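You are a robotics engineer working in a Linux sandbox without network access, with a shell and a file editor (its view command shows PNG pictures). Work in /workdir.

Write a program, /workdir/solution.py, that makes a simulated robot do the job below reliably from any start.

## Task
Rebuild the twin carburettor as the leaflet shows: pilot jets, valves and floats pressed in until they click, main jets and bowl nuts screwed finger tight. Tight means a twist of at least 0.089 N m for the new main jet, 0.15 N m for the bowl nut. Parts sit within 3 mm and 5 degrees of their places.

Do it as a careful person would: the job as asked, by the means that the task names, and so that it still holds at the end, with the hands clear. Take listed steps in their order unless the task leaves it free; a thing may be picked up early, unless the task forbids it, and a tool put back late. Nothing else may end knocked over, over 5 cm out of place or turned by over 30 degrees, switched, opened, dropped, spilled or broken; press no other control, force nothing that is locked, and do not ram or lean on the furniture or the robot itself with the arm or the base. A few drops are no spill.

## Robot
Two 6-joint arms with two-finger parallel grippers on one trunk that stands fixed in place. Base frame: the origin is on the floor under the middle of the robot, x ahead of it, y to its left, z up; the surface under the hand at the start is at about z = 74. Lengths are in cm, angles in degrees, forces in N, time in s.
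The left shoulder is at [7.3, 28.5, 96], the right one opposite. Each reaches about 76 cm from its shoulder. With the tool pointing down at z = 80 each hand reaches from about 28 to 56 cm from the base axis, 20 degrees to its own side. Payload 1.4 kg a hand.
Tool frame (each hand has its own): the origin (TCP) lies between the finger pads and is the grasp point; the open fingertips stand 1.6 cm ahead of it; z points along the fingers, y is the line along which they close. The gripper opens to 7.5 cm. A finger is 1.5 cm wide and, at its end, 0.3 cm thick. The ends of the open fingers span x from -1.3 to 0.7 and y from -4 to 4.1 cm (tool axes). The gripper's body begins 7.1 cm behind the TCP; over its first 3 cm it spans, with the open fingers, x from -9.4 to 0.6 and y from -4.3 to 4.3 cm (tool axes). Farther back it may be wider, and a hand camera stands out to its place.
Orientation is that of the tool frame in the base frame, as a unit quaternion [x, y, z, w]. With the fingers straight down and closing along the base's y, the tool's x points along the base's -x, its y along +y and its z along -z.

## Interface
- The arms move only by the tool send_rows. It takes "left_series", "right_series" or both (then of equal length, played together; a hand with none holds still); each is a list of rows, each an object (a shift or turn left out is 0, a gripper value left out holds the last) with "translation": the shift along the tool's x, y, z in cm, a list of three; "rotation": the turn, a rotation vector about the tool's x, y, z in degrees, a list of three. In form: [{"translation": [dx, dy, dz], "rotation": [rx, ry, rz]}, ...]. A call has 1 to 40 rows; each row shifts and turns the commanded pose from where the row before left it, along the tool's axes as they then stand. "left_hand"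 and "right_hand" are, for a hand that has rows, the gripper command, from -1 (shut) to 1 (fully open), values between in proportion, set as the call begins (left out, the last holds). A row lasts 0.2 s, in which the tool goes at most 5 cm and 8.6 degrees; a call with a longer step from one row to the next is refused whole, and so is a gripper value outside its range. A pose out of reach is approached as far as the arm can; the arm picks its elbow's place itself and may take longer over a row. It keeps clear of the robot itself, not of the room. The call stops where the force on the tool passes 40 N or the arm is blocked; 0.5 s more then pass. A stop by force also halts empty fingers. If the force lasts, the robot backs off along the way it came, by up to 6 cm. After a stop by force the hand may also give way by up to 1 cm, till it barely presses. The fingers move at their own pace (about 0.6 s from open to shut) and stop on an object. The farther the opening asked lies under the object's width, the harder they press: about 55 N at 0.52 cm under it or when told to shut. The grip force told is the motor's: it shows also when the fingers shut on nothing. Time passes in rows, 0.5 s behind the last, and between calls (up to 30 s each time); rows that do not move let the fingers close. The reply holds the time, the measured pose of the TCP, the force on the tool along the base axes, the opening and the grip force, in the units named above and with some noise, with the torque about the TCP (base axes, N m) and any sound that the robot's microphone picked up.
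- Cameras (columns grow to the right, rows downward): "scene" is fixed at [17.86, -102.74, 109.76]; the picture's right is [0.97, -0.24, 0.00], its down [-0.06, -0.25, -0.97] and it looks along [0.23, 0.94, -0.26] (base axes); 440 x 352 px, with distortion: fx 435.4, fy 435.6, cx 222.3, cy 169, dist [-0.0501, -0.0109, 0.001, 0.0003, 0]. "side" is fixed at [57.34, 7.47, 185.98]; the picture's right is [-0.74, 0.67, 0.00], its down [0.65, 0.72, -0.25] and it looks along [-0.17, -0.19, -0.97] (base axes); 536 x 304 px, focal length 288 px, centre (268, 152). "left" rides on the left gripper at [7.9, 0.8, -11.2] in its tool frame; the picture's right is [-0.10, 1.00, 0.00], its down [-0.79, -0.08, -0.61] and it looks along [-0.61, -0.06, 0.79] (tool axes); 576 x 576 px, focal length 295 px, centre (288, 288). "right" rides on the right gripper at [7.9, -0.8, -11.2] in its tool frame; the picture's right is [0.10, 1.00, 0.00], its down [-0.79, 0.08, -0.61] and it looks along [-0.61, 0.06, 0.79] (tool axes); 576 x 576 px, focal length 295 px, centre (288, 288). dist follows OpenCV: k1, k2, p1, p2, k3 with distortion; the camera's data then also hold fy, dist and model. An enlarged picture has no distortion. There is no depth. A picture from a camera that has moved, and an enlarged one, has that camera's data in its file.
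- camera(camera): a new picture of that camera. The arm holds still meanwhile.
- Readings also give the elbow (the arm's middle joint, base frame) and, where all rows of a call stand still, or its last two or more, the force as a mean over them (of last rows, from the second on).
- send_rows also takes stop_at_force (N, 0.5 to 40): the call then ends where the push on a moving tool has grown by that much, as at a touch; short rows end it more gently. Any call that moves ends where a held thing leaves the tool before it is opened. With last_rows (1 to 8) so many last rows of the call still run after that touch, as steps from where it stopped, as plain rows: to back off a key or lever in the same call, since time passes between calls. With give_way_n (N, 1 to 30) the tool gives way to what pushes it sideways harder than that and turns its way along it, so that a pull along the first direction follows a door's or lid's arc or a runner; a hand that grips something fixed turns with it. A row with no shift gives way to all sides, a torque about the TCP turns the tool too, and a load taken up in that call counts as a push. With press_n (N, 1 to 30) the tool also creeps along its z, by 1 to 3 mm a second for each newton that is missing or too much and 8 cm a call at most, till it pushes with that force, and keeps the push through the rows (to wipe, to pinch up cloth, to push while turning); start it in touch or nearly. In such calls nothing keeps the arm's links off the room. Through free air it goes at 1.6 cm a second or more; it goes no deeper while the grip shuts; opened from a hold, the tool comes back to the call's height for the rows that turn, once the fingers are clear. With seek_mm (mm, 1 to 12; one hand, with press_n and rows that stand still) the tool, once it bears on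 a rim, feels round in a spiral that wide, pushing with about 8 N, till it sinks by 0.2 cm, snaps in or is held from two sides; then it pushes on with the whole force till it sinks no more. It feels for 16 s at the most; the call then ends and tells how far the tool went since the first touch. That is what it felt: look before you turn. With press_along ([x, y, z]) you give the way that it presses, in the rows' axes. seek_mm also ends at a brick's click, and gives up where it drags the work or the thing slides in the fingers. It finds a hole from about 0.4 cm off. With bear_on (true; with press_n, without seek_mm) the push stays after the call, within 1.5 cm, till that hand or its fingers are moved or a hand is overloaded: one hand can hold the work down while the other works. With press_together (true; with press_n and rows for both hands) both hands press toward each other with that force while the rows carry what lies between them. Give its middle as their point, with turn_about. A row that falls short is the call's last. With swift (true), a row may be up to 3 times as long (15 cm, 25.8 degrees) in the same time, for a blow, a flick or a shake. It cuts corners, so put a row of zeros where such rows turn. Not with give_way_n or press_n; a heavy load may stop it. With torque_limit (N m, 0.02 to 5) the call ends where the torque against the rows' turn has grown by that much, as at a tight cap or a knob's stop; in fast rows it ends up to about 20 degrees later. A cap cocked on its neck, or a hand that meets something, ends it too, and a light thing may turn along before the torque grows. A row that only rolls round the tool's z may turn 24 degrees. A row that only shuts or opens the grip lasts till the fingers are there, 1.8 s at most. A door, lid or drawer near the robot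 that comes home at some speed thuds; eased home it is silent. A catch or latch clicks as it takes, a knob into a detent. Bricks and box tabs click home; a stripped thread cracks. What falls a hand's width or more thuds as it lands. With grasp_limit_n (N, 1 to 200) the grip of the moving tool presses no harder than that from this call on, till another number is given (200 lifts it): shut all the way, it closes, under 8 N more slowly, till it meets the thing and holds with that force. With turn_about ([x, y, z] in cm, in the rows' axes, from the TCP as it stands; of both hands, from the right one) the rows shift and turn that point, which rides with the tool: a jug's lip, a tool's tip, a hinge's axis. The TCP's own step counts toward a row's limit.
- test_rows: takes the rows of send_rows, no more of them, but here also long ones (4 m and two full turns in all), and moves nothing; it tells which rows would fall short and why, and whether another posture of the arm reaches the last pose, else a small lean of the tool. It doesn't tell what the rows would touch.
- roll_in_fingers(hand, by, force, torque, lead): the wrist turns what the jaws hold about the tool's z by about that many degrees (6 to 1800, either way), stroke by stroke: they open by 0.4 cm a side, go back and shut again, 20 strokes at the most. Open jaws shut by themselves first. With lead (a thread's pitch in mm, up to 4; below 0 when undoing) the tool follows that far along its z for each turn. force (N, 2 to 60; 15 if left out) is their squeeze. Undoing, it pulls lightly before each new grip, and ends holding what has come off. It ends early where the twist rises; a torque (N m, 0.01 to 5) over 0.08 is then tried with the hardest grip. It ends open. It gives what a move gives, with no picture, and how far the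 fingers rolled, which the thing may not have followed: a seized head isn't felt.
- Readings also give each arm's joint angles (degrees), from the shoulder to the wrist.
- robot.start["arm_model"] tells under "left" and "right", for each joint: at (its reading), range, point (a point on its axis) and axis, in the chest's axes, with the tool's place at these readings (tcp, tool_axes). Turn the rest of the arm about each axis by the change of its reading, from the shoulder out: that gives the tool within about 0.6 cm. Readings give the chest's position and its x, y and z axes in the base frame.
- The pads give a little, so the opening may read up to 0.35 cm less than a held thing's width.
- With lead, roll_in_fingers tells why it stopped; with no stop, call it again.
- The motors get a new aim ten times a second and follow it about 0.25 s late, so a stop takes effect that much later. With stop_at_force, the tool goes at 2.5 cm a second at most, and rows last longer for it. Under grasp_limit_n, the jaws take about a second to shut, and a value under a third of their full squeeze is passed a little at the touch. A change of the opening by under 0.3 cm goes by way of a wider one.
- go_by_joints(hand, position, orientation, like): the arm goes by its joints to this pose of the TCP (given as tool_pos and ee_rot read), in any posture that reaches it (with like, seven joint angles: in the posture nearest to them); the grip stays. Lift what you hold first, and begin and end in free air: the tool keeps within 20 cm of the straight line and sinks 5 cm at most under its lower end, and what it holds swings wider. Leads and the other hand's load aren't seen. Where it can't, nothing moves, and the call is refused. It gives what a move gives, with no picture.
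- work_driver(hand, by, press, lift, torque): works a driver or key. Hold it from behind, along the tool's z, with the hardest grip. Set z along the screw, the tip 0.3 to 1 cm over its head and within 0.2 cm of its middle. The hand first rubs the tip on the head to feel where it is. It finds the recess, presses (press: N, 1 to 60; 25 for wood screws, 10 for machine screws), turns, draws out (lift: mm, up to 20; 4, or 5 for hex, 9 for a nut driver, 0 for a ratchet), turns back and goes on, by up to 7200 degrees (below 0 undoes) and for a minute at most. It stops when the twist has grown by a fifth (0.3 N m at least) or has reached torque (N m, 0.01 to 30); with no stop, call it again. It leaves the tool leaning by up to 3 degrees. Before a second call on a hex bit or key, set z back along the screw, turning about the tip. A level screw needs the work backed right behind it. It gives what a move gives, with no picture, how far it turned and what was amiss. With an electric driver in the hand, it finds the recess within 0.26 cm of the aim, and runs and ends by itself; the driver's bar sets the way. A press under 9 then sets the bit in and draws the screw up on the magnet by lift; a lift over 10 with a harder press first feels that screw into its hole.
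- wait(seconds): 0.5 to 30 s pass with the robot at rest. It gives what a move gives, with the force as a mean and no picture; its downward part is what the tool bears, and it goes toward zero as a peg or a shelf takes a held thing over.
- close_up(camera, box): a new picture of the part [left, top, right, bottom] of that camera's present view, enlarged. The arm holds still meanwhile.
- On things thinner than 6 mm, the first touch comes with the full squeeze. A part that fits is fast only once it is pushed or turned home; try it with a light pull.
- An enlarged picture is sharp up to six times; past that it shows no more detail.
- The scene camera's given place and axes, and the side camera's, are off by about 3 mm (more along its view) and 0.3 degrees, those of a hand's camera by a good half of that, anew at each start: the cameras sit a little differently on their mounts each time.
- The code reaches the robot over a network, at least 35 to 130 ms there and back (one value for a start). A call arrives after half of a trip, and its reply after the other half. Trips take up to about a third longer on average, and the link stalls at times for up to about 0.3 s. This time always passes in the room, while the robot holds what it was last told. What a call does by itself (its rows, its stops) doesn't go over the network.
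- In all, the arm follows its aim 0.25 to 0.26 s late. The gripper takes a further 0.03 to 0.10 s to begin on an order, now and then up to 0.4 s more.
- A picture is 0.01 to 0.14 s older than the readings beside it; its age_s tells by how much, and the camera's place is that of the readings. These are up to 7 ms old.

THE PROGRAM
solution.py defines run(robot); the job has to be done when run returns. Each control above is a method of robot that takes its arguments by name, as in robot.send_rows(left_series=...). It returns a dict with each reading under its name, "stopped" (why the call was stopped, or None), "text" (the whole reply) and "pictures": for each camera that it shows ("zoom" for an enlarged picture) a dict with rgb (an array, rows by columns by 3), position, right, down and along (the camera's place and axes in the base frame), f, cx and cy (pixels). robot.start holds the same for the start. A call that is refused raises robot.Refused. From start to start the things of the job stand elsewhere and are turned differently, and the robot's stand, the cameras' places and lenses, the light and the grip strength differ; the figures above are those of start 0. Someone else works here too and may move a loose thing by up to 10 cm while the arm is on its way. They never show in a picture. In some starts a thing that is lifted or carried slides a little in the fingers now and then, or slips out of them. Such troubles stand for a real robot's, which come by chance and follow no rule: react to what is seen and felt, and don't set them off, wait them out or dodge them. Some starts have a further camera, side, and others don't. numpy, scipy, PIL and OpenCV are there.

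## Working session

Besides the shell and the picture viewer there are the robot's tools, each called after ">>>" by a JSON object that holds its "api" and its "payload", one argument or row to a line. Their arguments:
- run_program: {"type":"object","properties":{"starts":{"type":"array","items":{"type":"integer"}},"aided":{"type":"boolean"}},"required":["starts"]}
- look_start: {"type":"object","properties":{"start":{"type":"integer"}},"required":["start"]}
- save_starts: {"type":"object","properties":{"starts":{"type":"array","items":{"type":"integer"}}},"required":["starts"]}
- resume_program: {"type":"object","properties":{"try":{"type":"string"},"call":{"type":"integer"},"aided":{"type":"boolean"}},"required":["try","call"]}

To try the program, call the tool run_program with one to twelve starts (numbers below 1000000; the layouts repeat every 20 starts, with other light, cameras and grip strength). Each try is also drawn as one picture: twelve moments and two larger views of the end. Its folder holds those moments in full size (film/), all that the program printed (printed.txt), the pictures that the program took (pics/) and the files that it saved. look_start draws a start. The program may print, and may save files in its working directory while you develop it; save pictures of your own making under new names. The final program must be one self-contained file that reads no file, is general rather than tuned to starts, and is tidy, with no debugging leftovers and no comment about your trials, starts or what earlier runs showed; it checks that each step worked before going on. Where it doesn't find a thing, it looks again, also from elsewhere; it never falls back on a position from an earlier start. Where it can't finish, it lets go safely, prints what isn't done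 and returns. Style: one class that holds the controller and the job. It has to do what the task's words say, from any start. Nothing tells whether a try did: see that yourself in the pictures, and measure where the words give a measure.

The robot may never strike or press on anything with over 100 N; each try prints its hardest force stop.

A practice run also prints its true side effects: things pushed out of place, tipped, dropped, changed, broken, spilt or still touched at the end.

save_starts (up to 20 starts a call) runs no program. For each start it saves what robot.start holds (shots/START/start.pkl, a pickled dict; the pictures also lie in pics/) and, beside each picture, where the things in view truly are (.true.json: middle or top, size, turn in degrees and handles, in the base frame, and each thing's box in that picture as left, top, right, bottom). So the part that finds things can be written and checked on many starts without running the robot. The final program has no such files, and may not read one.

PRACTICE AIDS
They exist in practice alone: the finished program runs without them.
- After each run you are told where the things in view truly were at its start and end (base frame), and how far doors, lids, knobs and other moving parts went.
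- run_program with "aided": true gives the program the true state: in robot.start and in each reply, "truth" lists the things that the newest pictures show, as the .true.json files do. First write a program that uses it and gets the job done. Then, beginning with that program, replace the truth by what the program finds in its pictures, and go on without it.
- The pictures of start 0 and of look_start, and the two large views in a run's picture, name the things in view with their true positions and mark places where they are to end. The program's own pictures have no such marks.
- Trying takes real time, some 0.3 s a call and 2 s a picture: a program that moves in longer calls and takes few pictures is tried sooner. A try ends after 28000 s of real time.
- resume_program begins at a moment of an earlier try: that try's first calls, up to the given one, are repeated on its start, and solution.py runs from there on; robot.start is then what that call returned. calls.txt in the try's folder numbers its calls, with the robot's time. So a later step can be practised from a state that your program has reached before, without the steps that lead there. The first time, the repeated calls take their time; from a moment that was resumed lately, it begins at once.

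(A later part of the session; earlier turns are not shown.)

```bash
cd /workdir && cat src/h_control.py src/i_handling.py
```

```text
from g_planning import *


# ---------------------------------------------------------------- the robot and the job

# Poses of the left tool as x, y, z, yaw and pitch; the right one mirrors them.
PARKED = (22, 45, 100, 43, 5)
OUTLOOKS = ((26, 42, 100, 0, 0), (38, 44, 103, 10, 22), (41, 38, 100, -75, 20), (40, 26, 101, 75, 25),
            (40, 17, 104, -10, 27), (42, 5, 102, -75, 25), (27, 12, 100, 0, 0), (33, 14, 97, -110, 0))


class Setback(Exception):
    """A step did not work out."""


class Rebuilder:
    """Drives the two arms and does the job."""

    def __init__(self, robot):
        self.robot, self.reading = robot, robot.start
        self.arms = {hand: Record(hand=hand, trim=np.zeros(len(TRIM_SPREAD)), swing=0.0, joints=None, command=None,
                                  held=None) for hand in HANDS}
        self.sounds = ""
        self.note(robot.start)
        for arm in self.arms.values():
            arm.mount = arm.given_mount = inverse(arm.read) @ camera_pose(robot.start["pictures"][arm.hand])

    # ------------------------------------------------------------ moving

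    def note(self, reading):
        self.reading = reading
        self.sounds += "".join(line for line in reading.get("text", "").splitlines() if line.startswith("heard"))
        for hand, arm in self.arms.items():
            arm.read = shift(*reading[hand + "_tool_pos"])
            arm.read[:3, :3] = Rotation.from_quat(reading[hand + "_ee_rot"]).as_matrix()
            joints = backward(hand, arm.read)
            if arm.joints is not None:
                arm.swing = float(np.clip(arm.swing + math.degrees(joints[0] - arm.joints[0]) / 0.105, -1, 1))
            arm.joints, arm.opening = joints, reading[hand + "_opening"]
            arm.tool = true_tool(hand, arm.trim, joints, arm.swing)
            arm.force = np.array(reading.get(hand + "_mean force", reading[hand + "_contact_force"]))

    def send(self, arm, poses, opening=None, pace=4.0, rest=0, load=None, **options):
        """Leads the tool through these true poses, by at most pace (cm) a row, and then rests for some rows.

        load: a force and a torque that the pads are to exert there; the soft joints are wound up by that much.
        """
        steps, command = [], arm.joints if arm.command is None else arm.command
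        last = forward(arm.hand, command)
        for pose in poses:
            command = read_joints(arm.hand, arm.trim, pose, arm.swing)
            if load is not None:
                command += load_torques(arm.hand, backward(arm.hand, pose), apply(pose, PAD), *load) / JOINT_STIFFNESS
            aim = forward(arm.hand, command)
            whole = offset(last, aim)
            for between in blend(last, aim, max(1, math.ceil(max(length(whole[:3]) / pace, length(whole[3:]) / 8.4)))):
                steps.append(offset(last, between))
                last = between
        if poses:
            arm.command = None if load is None else command
        rows = [{"translation": step[:3].tolist(), "rotation": step[3:].tolist()}
                for step in steps + [np.zeros(6)] * rest]
        if opening is not None:
            options[arm.hand + "_hand"] = min(1.0, opening / 3.75 - 1)
        for first in range(0, len(rows), 40):
            self.note(self.robot.send_rows(**{arm.hand + "_series": rows[first:first + 40]}, **options))
            if self.reading["stopped"]:
                arm.command = None
                return False
        return True

    def swing_to(self, arm, pose, **options):
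        start, end = backward(arm.hand, arm.tool), backward(arm.hand, pose)
        count = 1 + int(np.degrees(abs(end - start).max()) / 5)
        return self.send(arm, [forward(arm.hand, joints) for joints in np.linspace(start, end, count + 1)[1:]], **options)

    # ------------------------------------------------------------ seeing

    def picture(self, arm, box):
        taken = self.robot.close_up(camera=arm.hand, box=box)["pictures"]["zoom"]
        view = Record(hand=arm.hand, rgb=np.asarray(taken["rgb"], np.uint8), f=taken["f"], cache={}, swing=arm.swing,
                      centre=np.array([taken["cx"], taken["cy"]]) - 0.5, opening=arm.opening,
                      joints=backward(arm.hand, camera_pose(taken) @ inverse(arm.given_mount)))
        return self.placed(view)

    def placed(self, view):
        """Gives the view the camera's true pose, as far as it is known, and the hand as a screen before it."""
        arm = self.arms[view.hand]
        view.tool = true_tool(arm.hand, arm.trim, view.joints, view.swing)
        view.pose = true_camera(view, arm.trim, arm.mount)
        view.screens = [(hand_shape(round(view.opening, 1)), view.tool, 0.05)]
        return view

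    def look(self, arm, point, width):
        """An enlarged picture about width (cm) across around the point, or None where that is out of sight."""
        lens = self.robot.start["pictures"][arm.hand]
        local, size = apply(inverse(arm.tool @ arm.mount), point), len(lens["rgb"])
        middle = size / 2 + lens["f"] * local[:2] / max(local[2], 1.0)
        if middle.min() < 0 or middle.max() > size:
            return None
        side = int(np.clip(width * lens["f"] * length(local) / local[2] ** 2, size / 6, size))
        left, top = (int(value) for value in np.clip(middle - side / 2, 0, size - side))
        return self.picture(arm, [left, top, left + side, top + side])

    def find_mounts(self, views):
        """Shifts each camera on its hand until the open fingertips are seen where they are."""
        for arm in self.arms.values():
            shifts, tips = [], fingertips(arm.opening)
            own = [self.placed(view) for view in views if view.hand == arm.hand]
            for pair in zip(own[0:10:2], own[1:10:2]):
                pair = [Record(**{**vars(view), "pose": inverse(view.tool) @ view.pose, "screens": [], "cache": {}})
                        for view in pair]
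                shifts.append(fit(tips, np.eye(4), pair, [0.2] * 3 + [0] * 3, (0.5, 0.4, 0.3, 0.2, 0.1, 0.05)).pose[:3, 3])
            arm.mount = shift(*-np.median(shifts, axis=0)) @ arm.mount

    def survey(self):
        """Pictures of the whole bench from both hands; they also tell the arms' true joint offsets."""
        views = []
        for arm in self.arms.values():
            self.swing_to(arm, self.outlook(arm, *PARKED), opening=7.5)
        for arm in self.arms.values():
            for outlook in OUTLOOKS:
                self.swing_to(arm, self.outlook(arm, *outlook), rest=3)
                views += [self.picture(arm, [left, 0, left + 300, 300]) for left in (0, 276)]
            self.swing_to(arm, self.outlook(arm, *PARKED))
        self.find_mounts(views)
        matches = bench_matches(views)
        if len(matches) < 60:
            raise Setback("the bench shows too little pattern to calibrate the arms")
        trims, self.gap = solve_trims(views, matches, {hand: arm.mount for hand, arm in self.arms.items()})
        for hand, arm in self.arms.items():
            arm.trim = trims[hand]
        self.find_mounts(views)
        self.note(self.reading)
        return [self.placed(view) for view in views]

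    @staticmethod
    def outlook(arm, x, y, z, yaw, pitch):
        side = 1 if arm.hand == "left" else -1
        return shift(x, side * y, z) @ pointing(side * yaw, pitch)
    def others(self, *apart):
        return [thing for thing in self.things if not any(thing is one for one in apart)]

    def screens_near(self, point, *apart):
        return [(surroundings(self.others(*apart), point, 14), np.eye(4), -0.03)]

    def seat_of(self, kind, chamber):
        return self.carb.pose @ CHAMBERS[chamber] @ kind.seat

    def locate(self, arm, part, radius):
        """Finds a resting part within radius of where it is thought to be."""
        kind, middle = part.kind, middle_of(part)
        view = self.look(arm, middle, kind.size + 2 * radius)
        poses = [part.pose @ turn("z", yaw) for yaw in ((0, -15, 15, 30) if kind.period == 60 else (0,))]
        lean = 0.5 if kind.period < 180 and abs(part.pose[2, 2]) > 0.995 else 5
        found = match(kind.shape, poses, view, radius, [0.3, 0.3, 0.15, lean, lean, 6 if kind.period else 0],
                      self.screens_near(middle, part))
        self.show("locate", view, kind.shape, part.pose, found)
        if found.share > 0.4:
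            part.pose = found.pose
        return found.share > 0.4

    def locate_carb(self, arm, chamber, width):
        """Measures the carburettor's pose from the edges of its chambers and of the large parts on them."""
        middle = (self.carb.pose @ CHAMBERS[chamber])[:3, 3]
        large = [thing for thing in self.things if thing.chamber is not None and thing.kind.period > 60]
        shape = assembly(tuple((thing.kind.name, thing.chamber) for thing in large))
        screens = self.screens_near(middle, self.carb, arm.held, *large)
        if arm.held:
            screens.append((arm.held.kind.shape, arm.tool @ arm.held.grip, 0.05))
        level = shift(*middle[:2], BENCH + RIM) @ turn("z", heading(self.carb.pose[:3, 0]))
        for reach, yaws, size in ((0.8, (0,), width), (3, range(-6, 7, 2), max(width, 24))):
            view = self.look(arm, middle, size)
            found = match(shape, [level @ turn("z", yaw) @ inverse(CHAMBERS[chamber]) for yaw in yaws], view, reach,
                          [0.3, 0.3, 0.2, 0.4, 0.4, 1], screens)
            self.show("carb", view, shape, self.carb.pose, found)
            if found.share > 0.4:
                self.move_carb(found.pose)
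                return
        raise Setback("the carburettor is not where it was")

    def move_carb(self, pose):
        change = pose @ inverse(self.carb.pose)
        for thing in self.things:
            if thing is self.carb or thing.chamber is not None:
                thing.pose = change @ thing.pose

    def locate_held(self, arm):
        """Measures how the part lies in the fingers."""
        part = arm.held
        middle = apply(arm.tool @ part.grip, part.kind.middle)
        view = self.look(arm, middle, part.kind.size + 1.5)
        poses = [view.tool @ shift(*PAD) @ turn("y", swung) @ shift(*-PAD) @ part.grip for swung in range(-24, 25, 6)]
        found = match(part.kind.shape, poses, view, 0.8, [0.2, 0.2, 0.2, 4, 4, 4 if part.kind.period else 0],
                      self.screens_near(middle, part))
        self.show("held", view, part.kind.shape, view.tool @ part.grip, found)
        if found.share < 0.4:
            raise Setback(f"the {part.kind.name} is not in the hand")
        part.grip = inverse(view.tool) @ found.pose

    # ------------------------------------------------------------ handling

    def travel(self, arm, goal, opening=None):
        widest = max(arm.opening, opening or 0)
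        if not self.send(arm, route(arm, goal, self.others(arm.held), widest), opening, rest=2):
            raise Setback(f"the {arm.hand} arm was stopped on its way")

    def use(self, hand):
        """Parks the other arm."""
        for arm in self.arms.values():
            parked = self.outlook(arm, *PARKED)
            if arm.hand != hand and length(arm.tool[:3, 3] - parked[:3, 3]) > 6:
                self.travel(arm, parked)
        return self.arms.get(hand)

    def settle(self, arm, goal, tolerance=0.05, tries=5, depth=0.2):
        """Small moves until the pads or the held part's pins are within tolerance (cm) sideways and depth in height."""
        marks = apply(arm.held.grip, arm.held.kind.pins) if arm.held else PAD[None]
        for attempt in range(tries):
            errors = apply(goal, marks) - apply(arm.tool, marks)
            if length(errors[:, :2]).max() < tolerance and abs(errors[:, 2]).max() < depth:
                return
            self.send(arm, [nudged(arm.tool, offset(arm.tool, goal) * (0.8 if attempt else 1))], pace=0.6)

    def set_fingers(self, arm, opening, force=30):
        self.send(arm, [], opening, rest=1, grasp_limit_n=force)

    def pick(self, part, carry):
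        arm, hold = self.arms[carry.hand], inverse(part.pose) @ carry.take.tool
        opening = min(7.5, carry.width + carry.start.spare + float(np.clip(carry.take.room - 0.2, 0, 0.6)))
        self.travel(arm, raised(carry.take.tool, carry.start.lift), opening)
        if not self.locate(arm, part, 1.5):
            raise Setback(f"the {part.kind.name} is not where it was")
        self.settle(arm, raised(part.pose @ hold, carry.start.lift - 0.7), 0.15, depth=0.5)
        self.settle(arm, raised(part.pose @ hold, 0.2), 0.15, depth=0.3)
        if not self.locate(arm, part, 0.6):
            raise Setback(f"the {part.kind.name} is not where it was")
        self.settle(arm, part.pose @ hold, 0.06, depth=0.08)
        self.grasp(arm, part, hold, part.kind.squeeze)
        self.send(arm, [raised(arm.tool, carry.start.lift)], pace=0.8)

    def grasp(self, arm, part, hold, force):
        part.grip = inverse(arm.tool) @ part.pose
        part.grip[1, 3] = inverse(hold)[1, 3]
        self.set_fingers(arm, 0, force)
        self.trace("shut", arm.opening, self.reading[arm.hand + "_gripper_force"], offset(inverse(hold), part.grip))
        arm.held = part

    def tool_for(self, arm, pose):
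        """The tool pose that brings the held part to this pose, or to the nearest one that looks the same."""
        kind, now = arm.held.kind, arm.tool @ arm.held.grip
        twist = heading((inverse(pose) @ aimed(now, pose[:3, 2]))[:3, 0])
        if kind.period >= 180:
            twist -= wrap(twist, kind.period)
        return pose @ turn("z", twist) @ inverse(arm.held.grip)

    def plan(self, part, chamber):
        kind, arms, things = part.kind, self.arms.values(), self.others(part)
        start = make_station(arms, things, kind, part.pose, kind.height - kind.holds[0][0][2] + 2, 0.8)
        end = make_station(arms, things, kind, self.seat_of(kind, chamber), kind.entry + 1.2, 0.0)
        return best_carry(start, end)

    # ------------------------------------------------------------ fitting

    def over_seat(self, arm, chamber, height, aside=(0, 0)):
        """The tool pose that holds the part that high over its seat, and aside (cm) ahead of and beside the hand."""
        along = turn("z", heading(arm.tool[:3, 1]) - 90)[:2, :2]
        return shift(*along @ aside, height) @ self.tool_for(arm, self.seat_of(arm.held.kind, chamber))

    def height_left(self, arm, chamber):
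        kind = arm.held.kind
        return float((apply(arm.tool @ arm.held.grip, kind.pins) - apply(self.seat_of(kind, chamber), kind.pins))[:, 2].mean())

    def enter(self, arm, chamber):
        """Lowers the held part until it has entered its holes, trying a little aside where it stands on a rim."""
        kind, self.sounds = arm.held.kind, ""
        for aside in ((0, 0), (0, 0), (-0.12, 0), (0.12, 0), (0, 0.12), (0, -0.12)):
            self.settle(arm, self.over_seat(arm, chamber, kind.entry + 0.5, aside), 0.12, 2)
            self.locate_carb(arm, chamber, kind.outlook)
            self.settle(arm, self.over_seat(arm, chamber, kind.entry + 0.25, aside), 0.05, 4)
            self.trace("hover", self.rel(arm, chamber))
            self.send(arm, [self.over_seat(arm, chamber, kind.entry - 0.15, aside)], pace=0.2)
            self.trace("down", self.rel(arm, chamber))
            self.send(arm, [self.over_seat(arm, chamber, kind.entry - 0.3, aside)], pace=0.2, rest=2, load=(-2 * UP, 0))
            self.trace("bear", self.rel(arm, chamber))
            if self.height_left(arm, chamber) < kind.entry - kind.sink:
                return
            self.send(arm, [raised(arm.tool, 0.9)], pace=0.5)
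            self.locate_held(arm)
        raise Setback(f"the {kind.name} does not go in")

    def press(self, arm, chamber):
        """Pushes harder and harder until the part clicks."""
        for force in range(4, arm.held.kind.push + 1, 3):
            self.send(arm, [self.over_seat(arm, chamber, 0)], pace=0.3, rest=3, load=(-force * UP, 0))
            self.trace("press", force, self.rel(arm, chamber))
            if self.sounds:
                break
        self.send(arm, [arm.tool], pace=0.6)
        return bool(self.sounds)

    def let_go(self, arm, spare, lift):
        part, tool = arm.held, arm.tool
        part.pose, arm.held = tool @ part.grip, None
        self.set_fingers(arm, part.kind.holds[0][2] + spare)
        if lift:
            self.send(arm, [raised(tool, lift)], pace=0.6, rest=1)

    def stroke(self, arm, most):
        """Turns the held part clockwise as far as the arm can; tells how far it went where the torque stopped it."""
        part = arm.held
        axis = aimed(arm.tool @ part.grip, UP)
        start = self.tool_for(arm, axis)
        scene = surroundings(self.others(part), axis[:3, 3], 25)
        span = min(most, spin_range(arm, start, axis, -1, scene, arm.opening))
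        poses = [spun(start, axis, -degrees) for degrees in range(0, span + 1, 5)]
        self.send(arm, poses[:1], load=(-2 * UP, 0))
        stopped = not self.send(arm, poses[1:], load=(-2 * UP, 0), torque_limit=part.kind.twist)
        turned = (heading(start[:3, 1]) - heading(arm.tool[:3, 1]) + 20) % 360 - 20
        self.trace("stroke", span, turned, stopped, self.rel(arm, part.chamber))
        self.send(arm, [arm.tool])
        return turned if stopped else math.inf

    def screw(self, arm):
        """Screws the held part down stroke by stroke, until a fresh grip can hardly turn it any more."""
        part, kind, stops = arm.held, arm.held.kind, 0
        for _ in range(30):
            turned = self.stroke(arm, 195)
            stops = stops + 1 if turned < math.inf else 0
            self.let_go(arm, 1.2, 1.6)
            if stops >= 2 and turned < 25:
                return arm
            seat = self.seat_of(kind, part.chamber)
            part.pose = raised(seat, np.clip(part.pose[2, 3] - seat[2, 3], 0, kind.thread)) @ turn(
                "z", heading((inverse(seat) @ part.pose)[:3, 0]))
            plan = best_strokes(self.arms.values(), self.others(part), kind, part.pose)
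            arm = self.use(plan.hand)
            self.travel(arm, raised(plan.tool, 1.6), kind.holds[0][2] + 1.2)
            for height, tolerance in ((0.3, 0.15), (0, 0.07)):
                if not self.locate(arm, part, 0.6):
                    raise Setback(f"the {kind.name} is not on its thread")
                yaw = heading(arm.tool[:3, 1]) - 90 - heading(part.pose[:3, 0])
                hold = hold_pose(kind.holds[0], yaw - wrap(yaw, 60), plan.pitch)
                self.settle(arm, raised(part.pose @ hold, height), tolerance, 3, tolerance + 0.03)
            self.grasp(arm, part, hold, 45)
        raise Setback(f"the {kind.name} does not get tight")
```

```bash
cd /workdir && cat dev/debug.py dev/x_lib.py dev/x6.py dev/x7.py dev/t_plan.py dev/t_find.py dev/off.py dev/build.py dev/ed.py dev/mont.py
```

```text
import pickle,time,sys,resource
cv2.setNumThreads(1)
np.set_printoptions(precision=2,suppress=True,linewidth=200)
def log(*a):
    if 'runs' in os.getcwd():
        with open('log.txt','a') as f: print(*a,file=f)
    else: print(*a)
def pack(v): return {**{k:x for k,x in vars(v).items() if k not in('rgb','cache','screens')},'jpg':cv2.imencode('.jpg',v.rgb[...,::-1],[cv2.IMWRITE_JPEG_QUALITY,96,cv2.IMWRITE_JPEG_SAMPLING_FACTOR,cv2.IMWRITE_JPEG_SAMPLING_FACTOR_444])[1]}
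class Spy:
    def __init__(s,r,n=0):
        s.r=r;s.start=r.start;s.Refused=r.Refused;s.n=n;s.truth={};s.now=[];s.take(r.start)
        if n: s.start={**s.wait(seconds=.5),'pictures':pickle.load(open('/workdir/shots/0/start.pkl','rb'))['pictures']}
    def take(s,o):
        if o.get('truth'): s.now=o['truth']
        for t in o.get('truth') or []: s.truth[t['name'],tuple(np.round(t['centre']))]=t
    def __getattr__(s,name):
        def f(**k):
            o=getattr(s.r,name)(**k);s.n+=1;s.take(o)
            extra=[l for l in o['text'].split('\n') if not l.startswith(('left','right','chest','clock','taken','head'))]
            if (extra and name not in('close_up','camera')) or o.get('stopped'): log('   #',s.n,name,o.get('stopped'),extra)
            return o
        return f
NAMES={'emulsion tube':TUBE,'new pilot jet':PILOT,'float valve':VALVE,'new main jet':MAIN,'carburettor float':FLOAT,'bowl gasket':GASKET,'carburettor bowl':BOWL,'bowl nut':NUT,'twin carburettor':CARB}
def from_truth(truth):
    T=[Record(kind=STAND,pose=np.eye(4),chamber=None)]
    for t in truth:
        k=NAMES.get(t['name'])
        if k:
            T.append(Record(kind=k,pose=shift(*t['centre'][:2],t['foot_top_z'][0])@turn('z',t['yaw'])@shift(0,-k.middle[1]),chamber=None))
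            if k is GASKET and t['centre'][2]<78: T.append(Record(kind=TRAY,pose=T[-1].pose@shift(-5,-5.8,-1.8),chamber=None))
    return T
def overlay(v,items,size=400,crop=1.0):
    P=[outline(s,p,v,v.screens,most=500).pixels for s,p in items];A=np.vstack(P+[np.zeros((0,2))])
    lo,w=np.zeros(2),v.rgb.shape[1]
    if crop and len(A)>3: w=min(w,max(np.ptp(A,axis=0))*1.3*crop);lo=np.clip((A.min(0)+A.max(0))/2-w/2,0,v.rgb.shape[1]-w)
    k=size/w;im=cv2.warpAffine(v.rgb,np.array([[k,0,-k*lo[0]],[0,k,-k*lo[1]]]),(size,size),flags=cv2.INTER_CUBIC)
    for pts,c in zip(P,[(255,0,0),(0,255,0),(0,128,255)]*9):
        for p in (pts-lo)*k: cv2.circle(im,(int(round(p[0]*8)),int(round(p[1]*8))),4,c,-1,cv2.LINE_AA,3)
    return np.ascontiguousarray(im[::-1,::-1])
class Dev(Rebuilder):
    def trace(s,*a): log('%d t%.0f'%(s.robot.n,s.reading['clock']),*[round(x,2) if isinstance(x,float) else x for x in a])
    def show(s,tag,v,shape,before,f):
        if v is None: return s.trace(tag,'NO VIEW')
        c=shift(*shape.points.mean(0));s.trace(tag,(f.pose@c-before@c)[:3,3],offset(before,f.pose)[3:],'share %.2f len %.1f'%(f.share,f.length))
        os.makedirs('v',exist_ok=True);n='v/%04d_%s'%(s.robot.n,tag);cv2.imwrite(n+'.jpg',overlay(v,[(shape,f.pose)])[...,::-1]);pickle.dump((pack(v),before,f.pose),open(n+'.p','wb'))
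    def rel(s,arm,ch):
        seat=s.seat_of(arm.held.kind,ch);P=arm.tool@arm.held.grip;h=heading(arm.tool[:3,1])-90
        return '%s h %.2f tilt %.1f F %s T %s op %.2f'%(turn('z',-h)[:2,:3]@(P-seat)[:3,3],s.height_left(arm,ch),angle(P[:3,2],seat[:3,2]),arm.force.round(1),s.reading[arm.hand+'_ft_torque'],arm.opening)
    def where(s,kind):
        s.trace('truth',[(t['centre'],t['foot_top_z'],t['yaw'],t['tilt']) for t in s.robot.now if NAMES.get(t['name']) is kind])
    def save(s,name):
        K={id(k):n for n,k in globals().items() if isinstance(k,Record)}
        pickle.dump(dict(arms={h:{**vars(a),'held':[t is a.held for t in s.things]} for h,a in s.arms.items()},things=[{**vars(t),'kind':K[id(t.kind)]} for t in s.things]),open('state_%s.p'%name,'wb'));s.trace('SAVED',name)
    def restore(s,f):
        d=pickle.load(open(f,'rb'));s.things=[Record(**{**t,'kind':globals()[t['kind']]}) for t in d['things']];s.carb=[t for t in s.things if t.kind is CARB][0]
        for h,a in d['arms'].items(): s.arms[h]=Record(**{**a,'held':s.things[a['held'].index(True)] if any(a['held']) else None})
        s.note(s.reading)
def yaw_of(T): return heading(T[:3,1])-90
def START(): return int(os.getcwd().split('start')[-1].split('_')[0])
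class X(Dev):
    def begin(b):
        V=b.survey();b.things=from_truth(b.robot.truth.values());b.carb=C=[t for t in b.things if t.kind is CARB][0]
        F=[fit(CHAMBER_PAIR,sweep(CHAMBER_PAIR,[C.pose],v,3,.15,v.screens)[0].pose,[v],[.5]*3+[.2,.2,2],[.4,.3,.2,.1,.05]) for v in V if outline(CHAMBER_PAIR,C.pose,v,v.screens).length>120]
        f=max(F,key=lambda f:f.share).pose;G=shift(*f[:2,3],BENCH)@turn('z',heading(f[:3,0]))@inverse(C.pose)
        for t in b.things[1:]: t.pose=G@t.pose
        b.save('survey')
    def fetch(s,kind,ch):
        t=time.process_time();opts=[(s.plan(p,ch),p) for p in s.things if p.kind is kind and p.chamber is None and (kind is not BOWL or p.pose[2,3]>74.5 or START() not in(7,))];carry,part=min(opts,key=lambda o:o[0].cost)
        s.trace('=====',kind.name,ch,[round(o[0].cost,1) for o in opts]);s.trace(carry.hand,'room',carry.take.room,carry.leave.room,'q',np.degrees(backward(carry.hand,carry.take.tool)).round(),np.degrees(backward(carry.hand,carry.leave.tool)).round(),'cpu',time.process_time()-t)
        arm=s.use(carry.hand);s.pick(part,carry)
        s.travel(arm,raised(carry.leave.tool,carry.end.lift+(2.5 if kind is BOWL else 0)));s.locate_held(arm);s.locate_carb(arm,ch,kind.outlook+3)
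        return arm,part
    def put(s,kind,ch):
        arm,part=s.fetch(kind,ch);s.enter(arm,ch);s.save(kind.name[-4:].strip()+str(ch))
        if kind.push: s.press(arm,ch)
        else:
            s.send(arm,[s.over_seat(arm,ch,.25 if kind is GASKET else kind.thread)],pace=.25);s.trace('low',s.rel(arm,ch))
            if kind is not GASKET: s.send(arm,[s.over_seat(arm,ch,kind.thread)],pace=.25,rest=2,load=(-3*UP,0));s.trace('low',s.rel(arm,ch))
        part.chamber=ch
        if kind.twist: arm=s.screw(arm)
        else: s.send(arm,[arm.tool]);z=arm.tool[2,3];s.let_go(arm,.1 if kind is VALVE else .3 if kind.size<4 else .8,3);s.trace('rose',arm.tool[2,3]-z,arm.opening)
        s.locate_carb(arm,ch,part.kind.outlook+3);s.locate(arm,part,.4);s.trace('SEATED',offset(s.seat_of(part.kind,ch),part.pose));s.where(part.kind)
        return arm,part
    def overtighten(s,arm,part):
        kind=part.kind;plan=best_strokes(s.arms.values(),s.others(part),kind,part.pose);arm=s.use(plan.hand);s.travel(arm,raised(plan.tool,1.6));hold=inverse(part.pose)@plan.tool
        s.locate(arm,part,.5);s.settle(arm,part.pose@hold);s.grasp(arm,part,hold,200);T=arm.tool;s.sounds=''
        for a in range(4,101,4):
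            s.send(arm,[spun(T,part.pose,-a)],rest=2,load=(-2*UP,0));s.trace('OVER',a,'lag %.1f'%wrap(yaw_of(arm.tool)-yaw_of(T)+a),s.rel(arm,part.chamber))
            if s.sounds or s.reading[arm.hand+'_ft_torque'][2]>1.0: break
        s.send(arm,[arm.tool]);s.let_go(arm,1.2,3);s.locate(arm,part,.5);s.where(kind);s.where(CARB)
import traceback
def run(robot):
    s=X(Spy(robot));s.begin();S=START()
    def report(tag,arm,F):
        T=inverse(F)@arm.tool;s.trace(tag,'op',arm.opening,'tip',apply(T,[.2,0,1.6]),'y',T[:3,1],'z',T[:3,2],'F',arm.force,s.reading[arm.hand+'_gripper_force'])
        pickle.dump((tag,T,arm.opening,arm.force),open('cal.p','ab'))
    if S==7:
        arm=s.arms['right']
        at=lambda h:s.carb.pose@shift(0,0,RIM)@hold_pose(((0,-1,.32-h),90,0),0,0)
        s.travel(arm,at(-2),1.0);s.locate_carb(arm,1,20)
        for h in(.3,.6,.9,1.2,1.5,1.8,2.1,2.4):
            s.settle(arm,at(h),.1,3,.08);s.locate_carb(arm,1,24)
            s.send(arm,[],5.5,rest=5);report('WALL %g'%h,arm,s.carb.pose@shift(0,0,RIM));o=arm.opening
            s.send(arm,[],1.0,rest=2);s.send(arm,[],o+.1,rest=5);report('soft %g'%h,arm,s.carb.pose@shift(0,0,RIM));s.send(arm,[],1.0,rest=2)
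        s.send(arm,[at(-3)],pace=.8);return
    s.put(TUBE,0)
    if S==13: opts=[(0,10),(-10,20),(-10,0),(10,40),(10,30)]
    if S==18: opts=[(90,30),(90,20),(90,40),(80,20),(60,10),(50,0)]
    for y,p in opts:
        at=lambda h,yy:raised(s.seat_of(VALVE,0),h)@hold_pose(VALVE.holds[0],yy,p)
        c=sorted([(strain(a,at(0,yy),3),a.hand,yy) for a in s.arms.values() for yy in(y,180-y)])[0];s.trace('=== OPT',y,p,c)
        if c[0]>20: continue
        arm=s.use(c[1]);yy=c[2];s.travel(arm,at(3,yy),.9);s.locate_carb(arm,0,11);s.settle(arm,at(1,yy),.1,2);s.locate_carb(arm,0,8);s.settle(arm,at(.8,yy))
        if S==13:
            s.send(arm,[],.4,rest=2)
            for h in(.5,.25,0):
                s.settle(arm,at(h,yy),.08,3,.06);s.send(arm,[],1.7,rest=4);s.locate_carb(arm,0,8);report('OPEN %g'%h,arm,s.carb.pose@CHAMBERS[0]);s.send(arm,[],.4,rest=2)
        else:
            for h in(.5,.3,.1,-.1,-.3):
                s.send(arm,[at(h,yy)],pace=.2,rest=2);s.locate_carb(arm,0,8);report('DOWN %g'%h,arm,s.carb.pose@CHAMBERS[0])
        s.send(arm,[at(3,yy)],pace=.6,rest=1)
import traceback
def run(robot):
  s=X(Spy(robot));s.begin();S=START()
  try:
    if S==7:
        arm=s.arms['right']
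        for p in(0,-10,-20,-30,15,30,45):
            at=lambda h,y:s.carb.pose@CHAMBERS[1]@shift(2.95,0,h)@hold_pose(((0,0,0),0,0),y,p)
            c,y=min((strain(arm,at(.4,y),2),y) for y in(90,-90,70,110,50,130,30,150,0,180,-30,210));s.trace('=== pitch',p,y,c)
            if c>20: continue
            s.travel(arm,at(2.2,y),0.1);s.locate_carb(arm,1,14);s.settle(arm,at(1.1,y))
            s.send(arm,[at(.6,y)],pace=.15);s.send(arm,[at(.3,y)],pace=.15,rest=2,load=(-1.5*UP,0));s.send(arm,[arm.tool],rest=2,load=(-1*UP,0));s.locate_carb(arm,1,14)
            s.trace('TOUCH',p,apply(inverse(s.carb.pose@CHAMBERS[1])@arm.tool,PAD),arm.force);s.send(arm,[at(2.5,y)],pace=.6)
        return
    for k,c in {13:[(TUBE,0),(VALVE,0),(MAIN,0)],18:[(GASKET,1),(BOWL,1),(NUT,1)],6:[(TUBE,1),(VALVE,1),(MAIN,1)]}[S]: a,p=s.put(k,c)
    s.overtighten(a,p)
  except Exception: log(traceback.format_exc())
exec(open('/workdir/dev/off.py').read())
KN={k.name:k for k in LEAFLET_ORDER+(CARB,TRAY,LEAFLET,STAND)}
lean=lambda t:math.degrees(math.atan2(-t[2,0],-t[2,2]))
def load(s):
    T,A=pickle.load(open('/workdir/dev/found/all%d.p'%s,'rb'));return [Record(kind=KN[n],pose=p,chamber=None) for n,p in T],[Record(hand=h,trim=t) for h,t in A.items()]
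def dry(things,arms,tag):
    carb=things[1];o='%s:'%tag;t0=time.time()
    for kind in LEAFLET_ORDER:
        seats=[carb.pose@c@kind.seat for c in CHAMBERS];P=[t for t in things if t.kind is kind]
        C=[[best_chain(arms,[t for t in things if t is not p],p,st) for st in seats] for p in P]
        if C[0][0].cost+C[1][1].cost>C[1][0].cost+C[0][1].cost: P=P[::-1];C=C[::-1]
        o+=' '+kind.name.split()[-1 if kind is not PILOT and kind is not MAIN else 0][0].upper()
        for ch in(0,1):
            c=C[ch][ch];o+='%.0f'%c.cost
            if len(c.carries)>1 or c.cost>24 or lies(kind,P[ch].pose): o+='['+' '.join('%s%.0f/%.2f>%.0f/%.2f@%.1f'%(k.hand[0],lean(k.take.tool),k.take.room,lean(k.leave.tool),k.leave.room,k.end.pose[2,3]-74) for k in c.carries)+']'
            o+=','*(1-ch);P[ch].pose=seats[ch];P[ch].chamber=ch
    print(o,'%.0fs'%(time.time()-t0),flush=True)
if __name__=='__main__':
    for s in map(int,sys.argv[1:]): dry(*load(s),s)
exec(open('/workdir/dev/off.py').read())
def aligned(S,things):
    A=[];B=[]
    for g in things:
        if g.kind.name in('gasket','bowl','float'):
            A.append(min((t['centre'] for t in S.truth if NAMES.get(t['name']) is g.kind),key=lambda c:length(c-middle_of(g)))[:2]);B.append(middle_of(g)[:2])
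    M=cv2.estimateAffinePartial2D(np.array(A),np.array(B))[0]
    return [Record(kind=NAMES[t['name']],c=np.r_[M@np.r_[t['centre'][:2],1],t['centre'][2]],tilt=t['tilt'],yaw=t['yaw']) for t in S.truth if t['name'] in NAMES and t['name']!='twin carburettor']
for s in map(int,sys.argv[1:]):
    S=survey(s);things=[Record(kind=STAND,pose=np.eye(4),chamber=None)];t=time.time();[prepare(v) for v in S.views];P=find_things(S.views,things);T=aligned(S,things)
    o='%d %.0fs missing %s; min %s;'%(s,time.time()-t,[k.name for k in missing(things)],' '.join('%.0f'%(100*min([t.proof for t in things if t.kind is k]+[1])) for k in LEAFLET_ORDER))
    for t in things[5:]:
        if t.kind is not NUT and not any(g.kind is t.kind and length(g.c-middle_of(t))<.6 for g in T): o+=' extra %s %s %.2f;'%(t.kind.name,middle_of(t).round(),t.proof)
    for g in T:
        if not any(g.kind is t.kind and length(g.c-middle_of(t))<.6 for t in things): o+=' LOST %s rank %s;'%(g.kind.name,[i for i,p in enumerate(P) if length((p-g.c)[:2])<1.6])
    print(o,resource.getrusage(0).ru_maxrss//1024,flush=True)
    pickle.dump([(t.kind.name,t.pose) for t in things],open('/workdir/dev/found/%d.p'%s,'wb'))
import os,sys,glob
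for k in('OMP','OPENBLAS'): os.environ[k+'_NUM_THREADS']='1'
import re
_s=''
for _f in sorted(glob.glob('/workdir/src/*.py')): _s+=re.sub(r'^from [a-z]_\w+ import \*\n','',open(_f).read(),flags=re.M)+'\n'
_s+=open('/workdir/dev/debug.py').read();open('/tmp/all_%d.py'%os.getpid(),'w').write(_s);exec(compile(_s,'/tmp/all_%d.py'%os.getpid(),'exec'))
def unpack(d):
    v=Record(**d);v.rgb=np.ascontiguousarray(cv2.imdecode(v.jpg,1)[...,::-1]);v.cache={};v.screens=[(hand_shape(round(v.opening,1)),v.tool,.05)];return v
def survey(s):
    d=pickle.load(open(sorted(glob.glob(f'/workdir/runs/*_start{s}/survey.p'))[-1],'rb'));d['views']=[unpack(v) for v in d['views']];return Record(**d)
def draw(v,items,size=576,crop=False):
    P=[outline(s,p,v,[*v.screens,*[(a,b,-.03) for a,b in items if b is not p]],most=700).pixels for s,p in items];A=np.vstack(P+[np.zeros((0,2))])
    lo,w=np.zeros(2),v.rgb.shape[1]
    if crop and len(A)>3: w=max(np.ptp(A,axis=0))*1.25*crop;lo=(A.min(0)+A.max(0))/2-w/2
    k=size/w;im=cv2.warpAffine(v.rgb,np.array([[k,0,-k*lo[0]],[0,k,-k*lo[1]]]),(size,size),flags=cv2.INTER_CUBIC)
    for pts,c in zip(P,[(255,0,0),(0,255,0),(0,128,255),(255,0,255),(0,255,255)]*9):
        for p in (pts-lo)*k: cv2.circle(im,(int(round(p[0]*8)),int(round(p[1]*8))),5,c,-1,cv2.LINE_AA,3)
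    return np.ascontiguousarray(im[::-1,::-1])
def label(im,t): cv2.putText(im,str(t),(3,14),0,.45,(0,0,0),3);cv2.putText(im,str(t),(3,14),0,.45,(255,255,0),1);return im
def sheet(ims,cols,out='/workdir/pics/m.jpg'):
    ims=list(ims);ims+=[ims[0]*0]*(-len(ims)%cols)
    cv2.imwrite(out,np.vstack([np.hstack(ims[i:i+cols]) for i in range(0,len(ims),cols)])[...,::-1],[cv2.IMWRITE_JPEG_QUALITY,90])
import sys,glob,re
parts=[re.sub(r'^from [a-z]_\w+ import \*\n','',open(f).read(),flags=re.M) for f in sorted(glob.glob('src/*.py'))]
s=''
for p in parts:
    p=p.strip('\n')+'\n';s+=('' if not s else '\n' if p.startswith('    ') else '\n\n')+p
if len(sys.argv)>1:
    s="import os\nfor k in('OMP','OPENBLAS'): os.environ[k+'_NUM_THREADS']='1'\n"+s+'\n\n'+open('dev/debug.py').read()+''.join('\n\n'+open(f).read() for f in sys.argv[1:] if f!='-')
else: s=''.join(l for l in s.splitlines(True) if not re.match(r'\s*(self\.)?(trace|show|save)\(',l))
open('solution.py','w').write(s);compile(s,'solution.py','exec');print(len(s.splitlines()),'lines')
def sub(p,*pairs):
    p='/workdir/'+p;s=open(p).read()
    for a,b in pairs:
        assert a in s,(p,a);s=s.replace(a,b)
    open(p,'w').write(s)
def between(p,a,b,new):
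    p='/workdir/'+p;s=open(p).read();i=s.index(a);j=s.index(b,i) if b else len(s);open(p,'w').write(s[:i]+new+s[j:])
import sys
from PIL import Image, ImageDraw
def mont(out,files,cols,size,rot=0):
    ims=[Image.open(f).convert('RGB').rotate(rot) for f in files]
    w=size;h=int(size*ims[0].height/ims[0].width)
    rows=(len(ims)+cols-1)//cols
    M=Image.new('RGB',(cols*w,rows*h))
    for i,im in enumerate(ims):
        im=im.resize((w,h),Image.LANCZOS); ImageDraw.Draw(im).text((3,3),files[i].split('/')[-1][:-4],fill=(255,255,0))
        M.paste(im,(i%cols*w,i//cols*h))
    M.save(out,quality=90)
if __name__=='__main__':
    mont(sys.argv[1],sys.argv[5:],int(sys.argv[2]),int(sys.argv[3]),int(sys.argv[4]))
```

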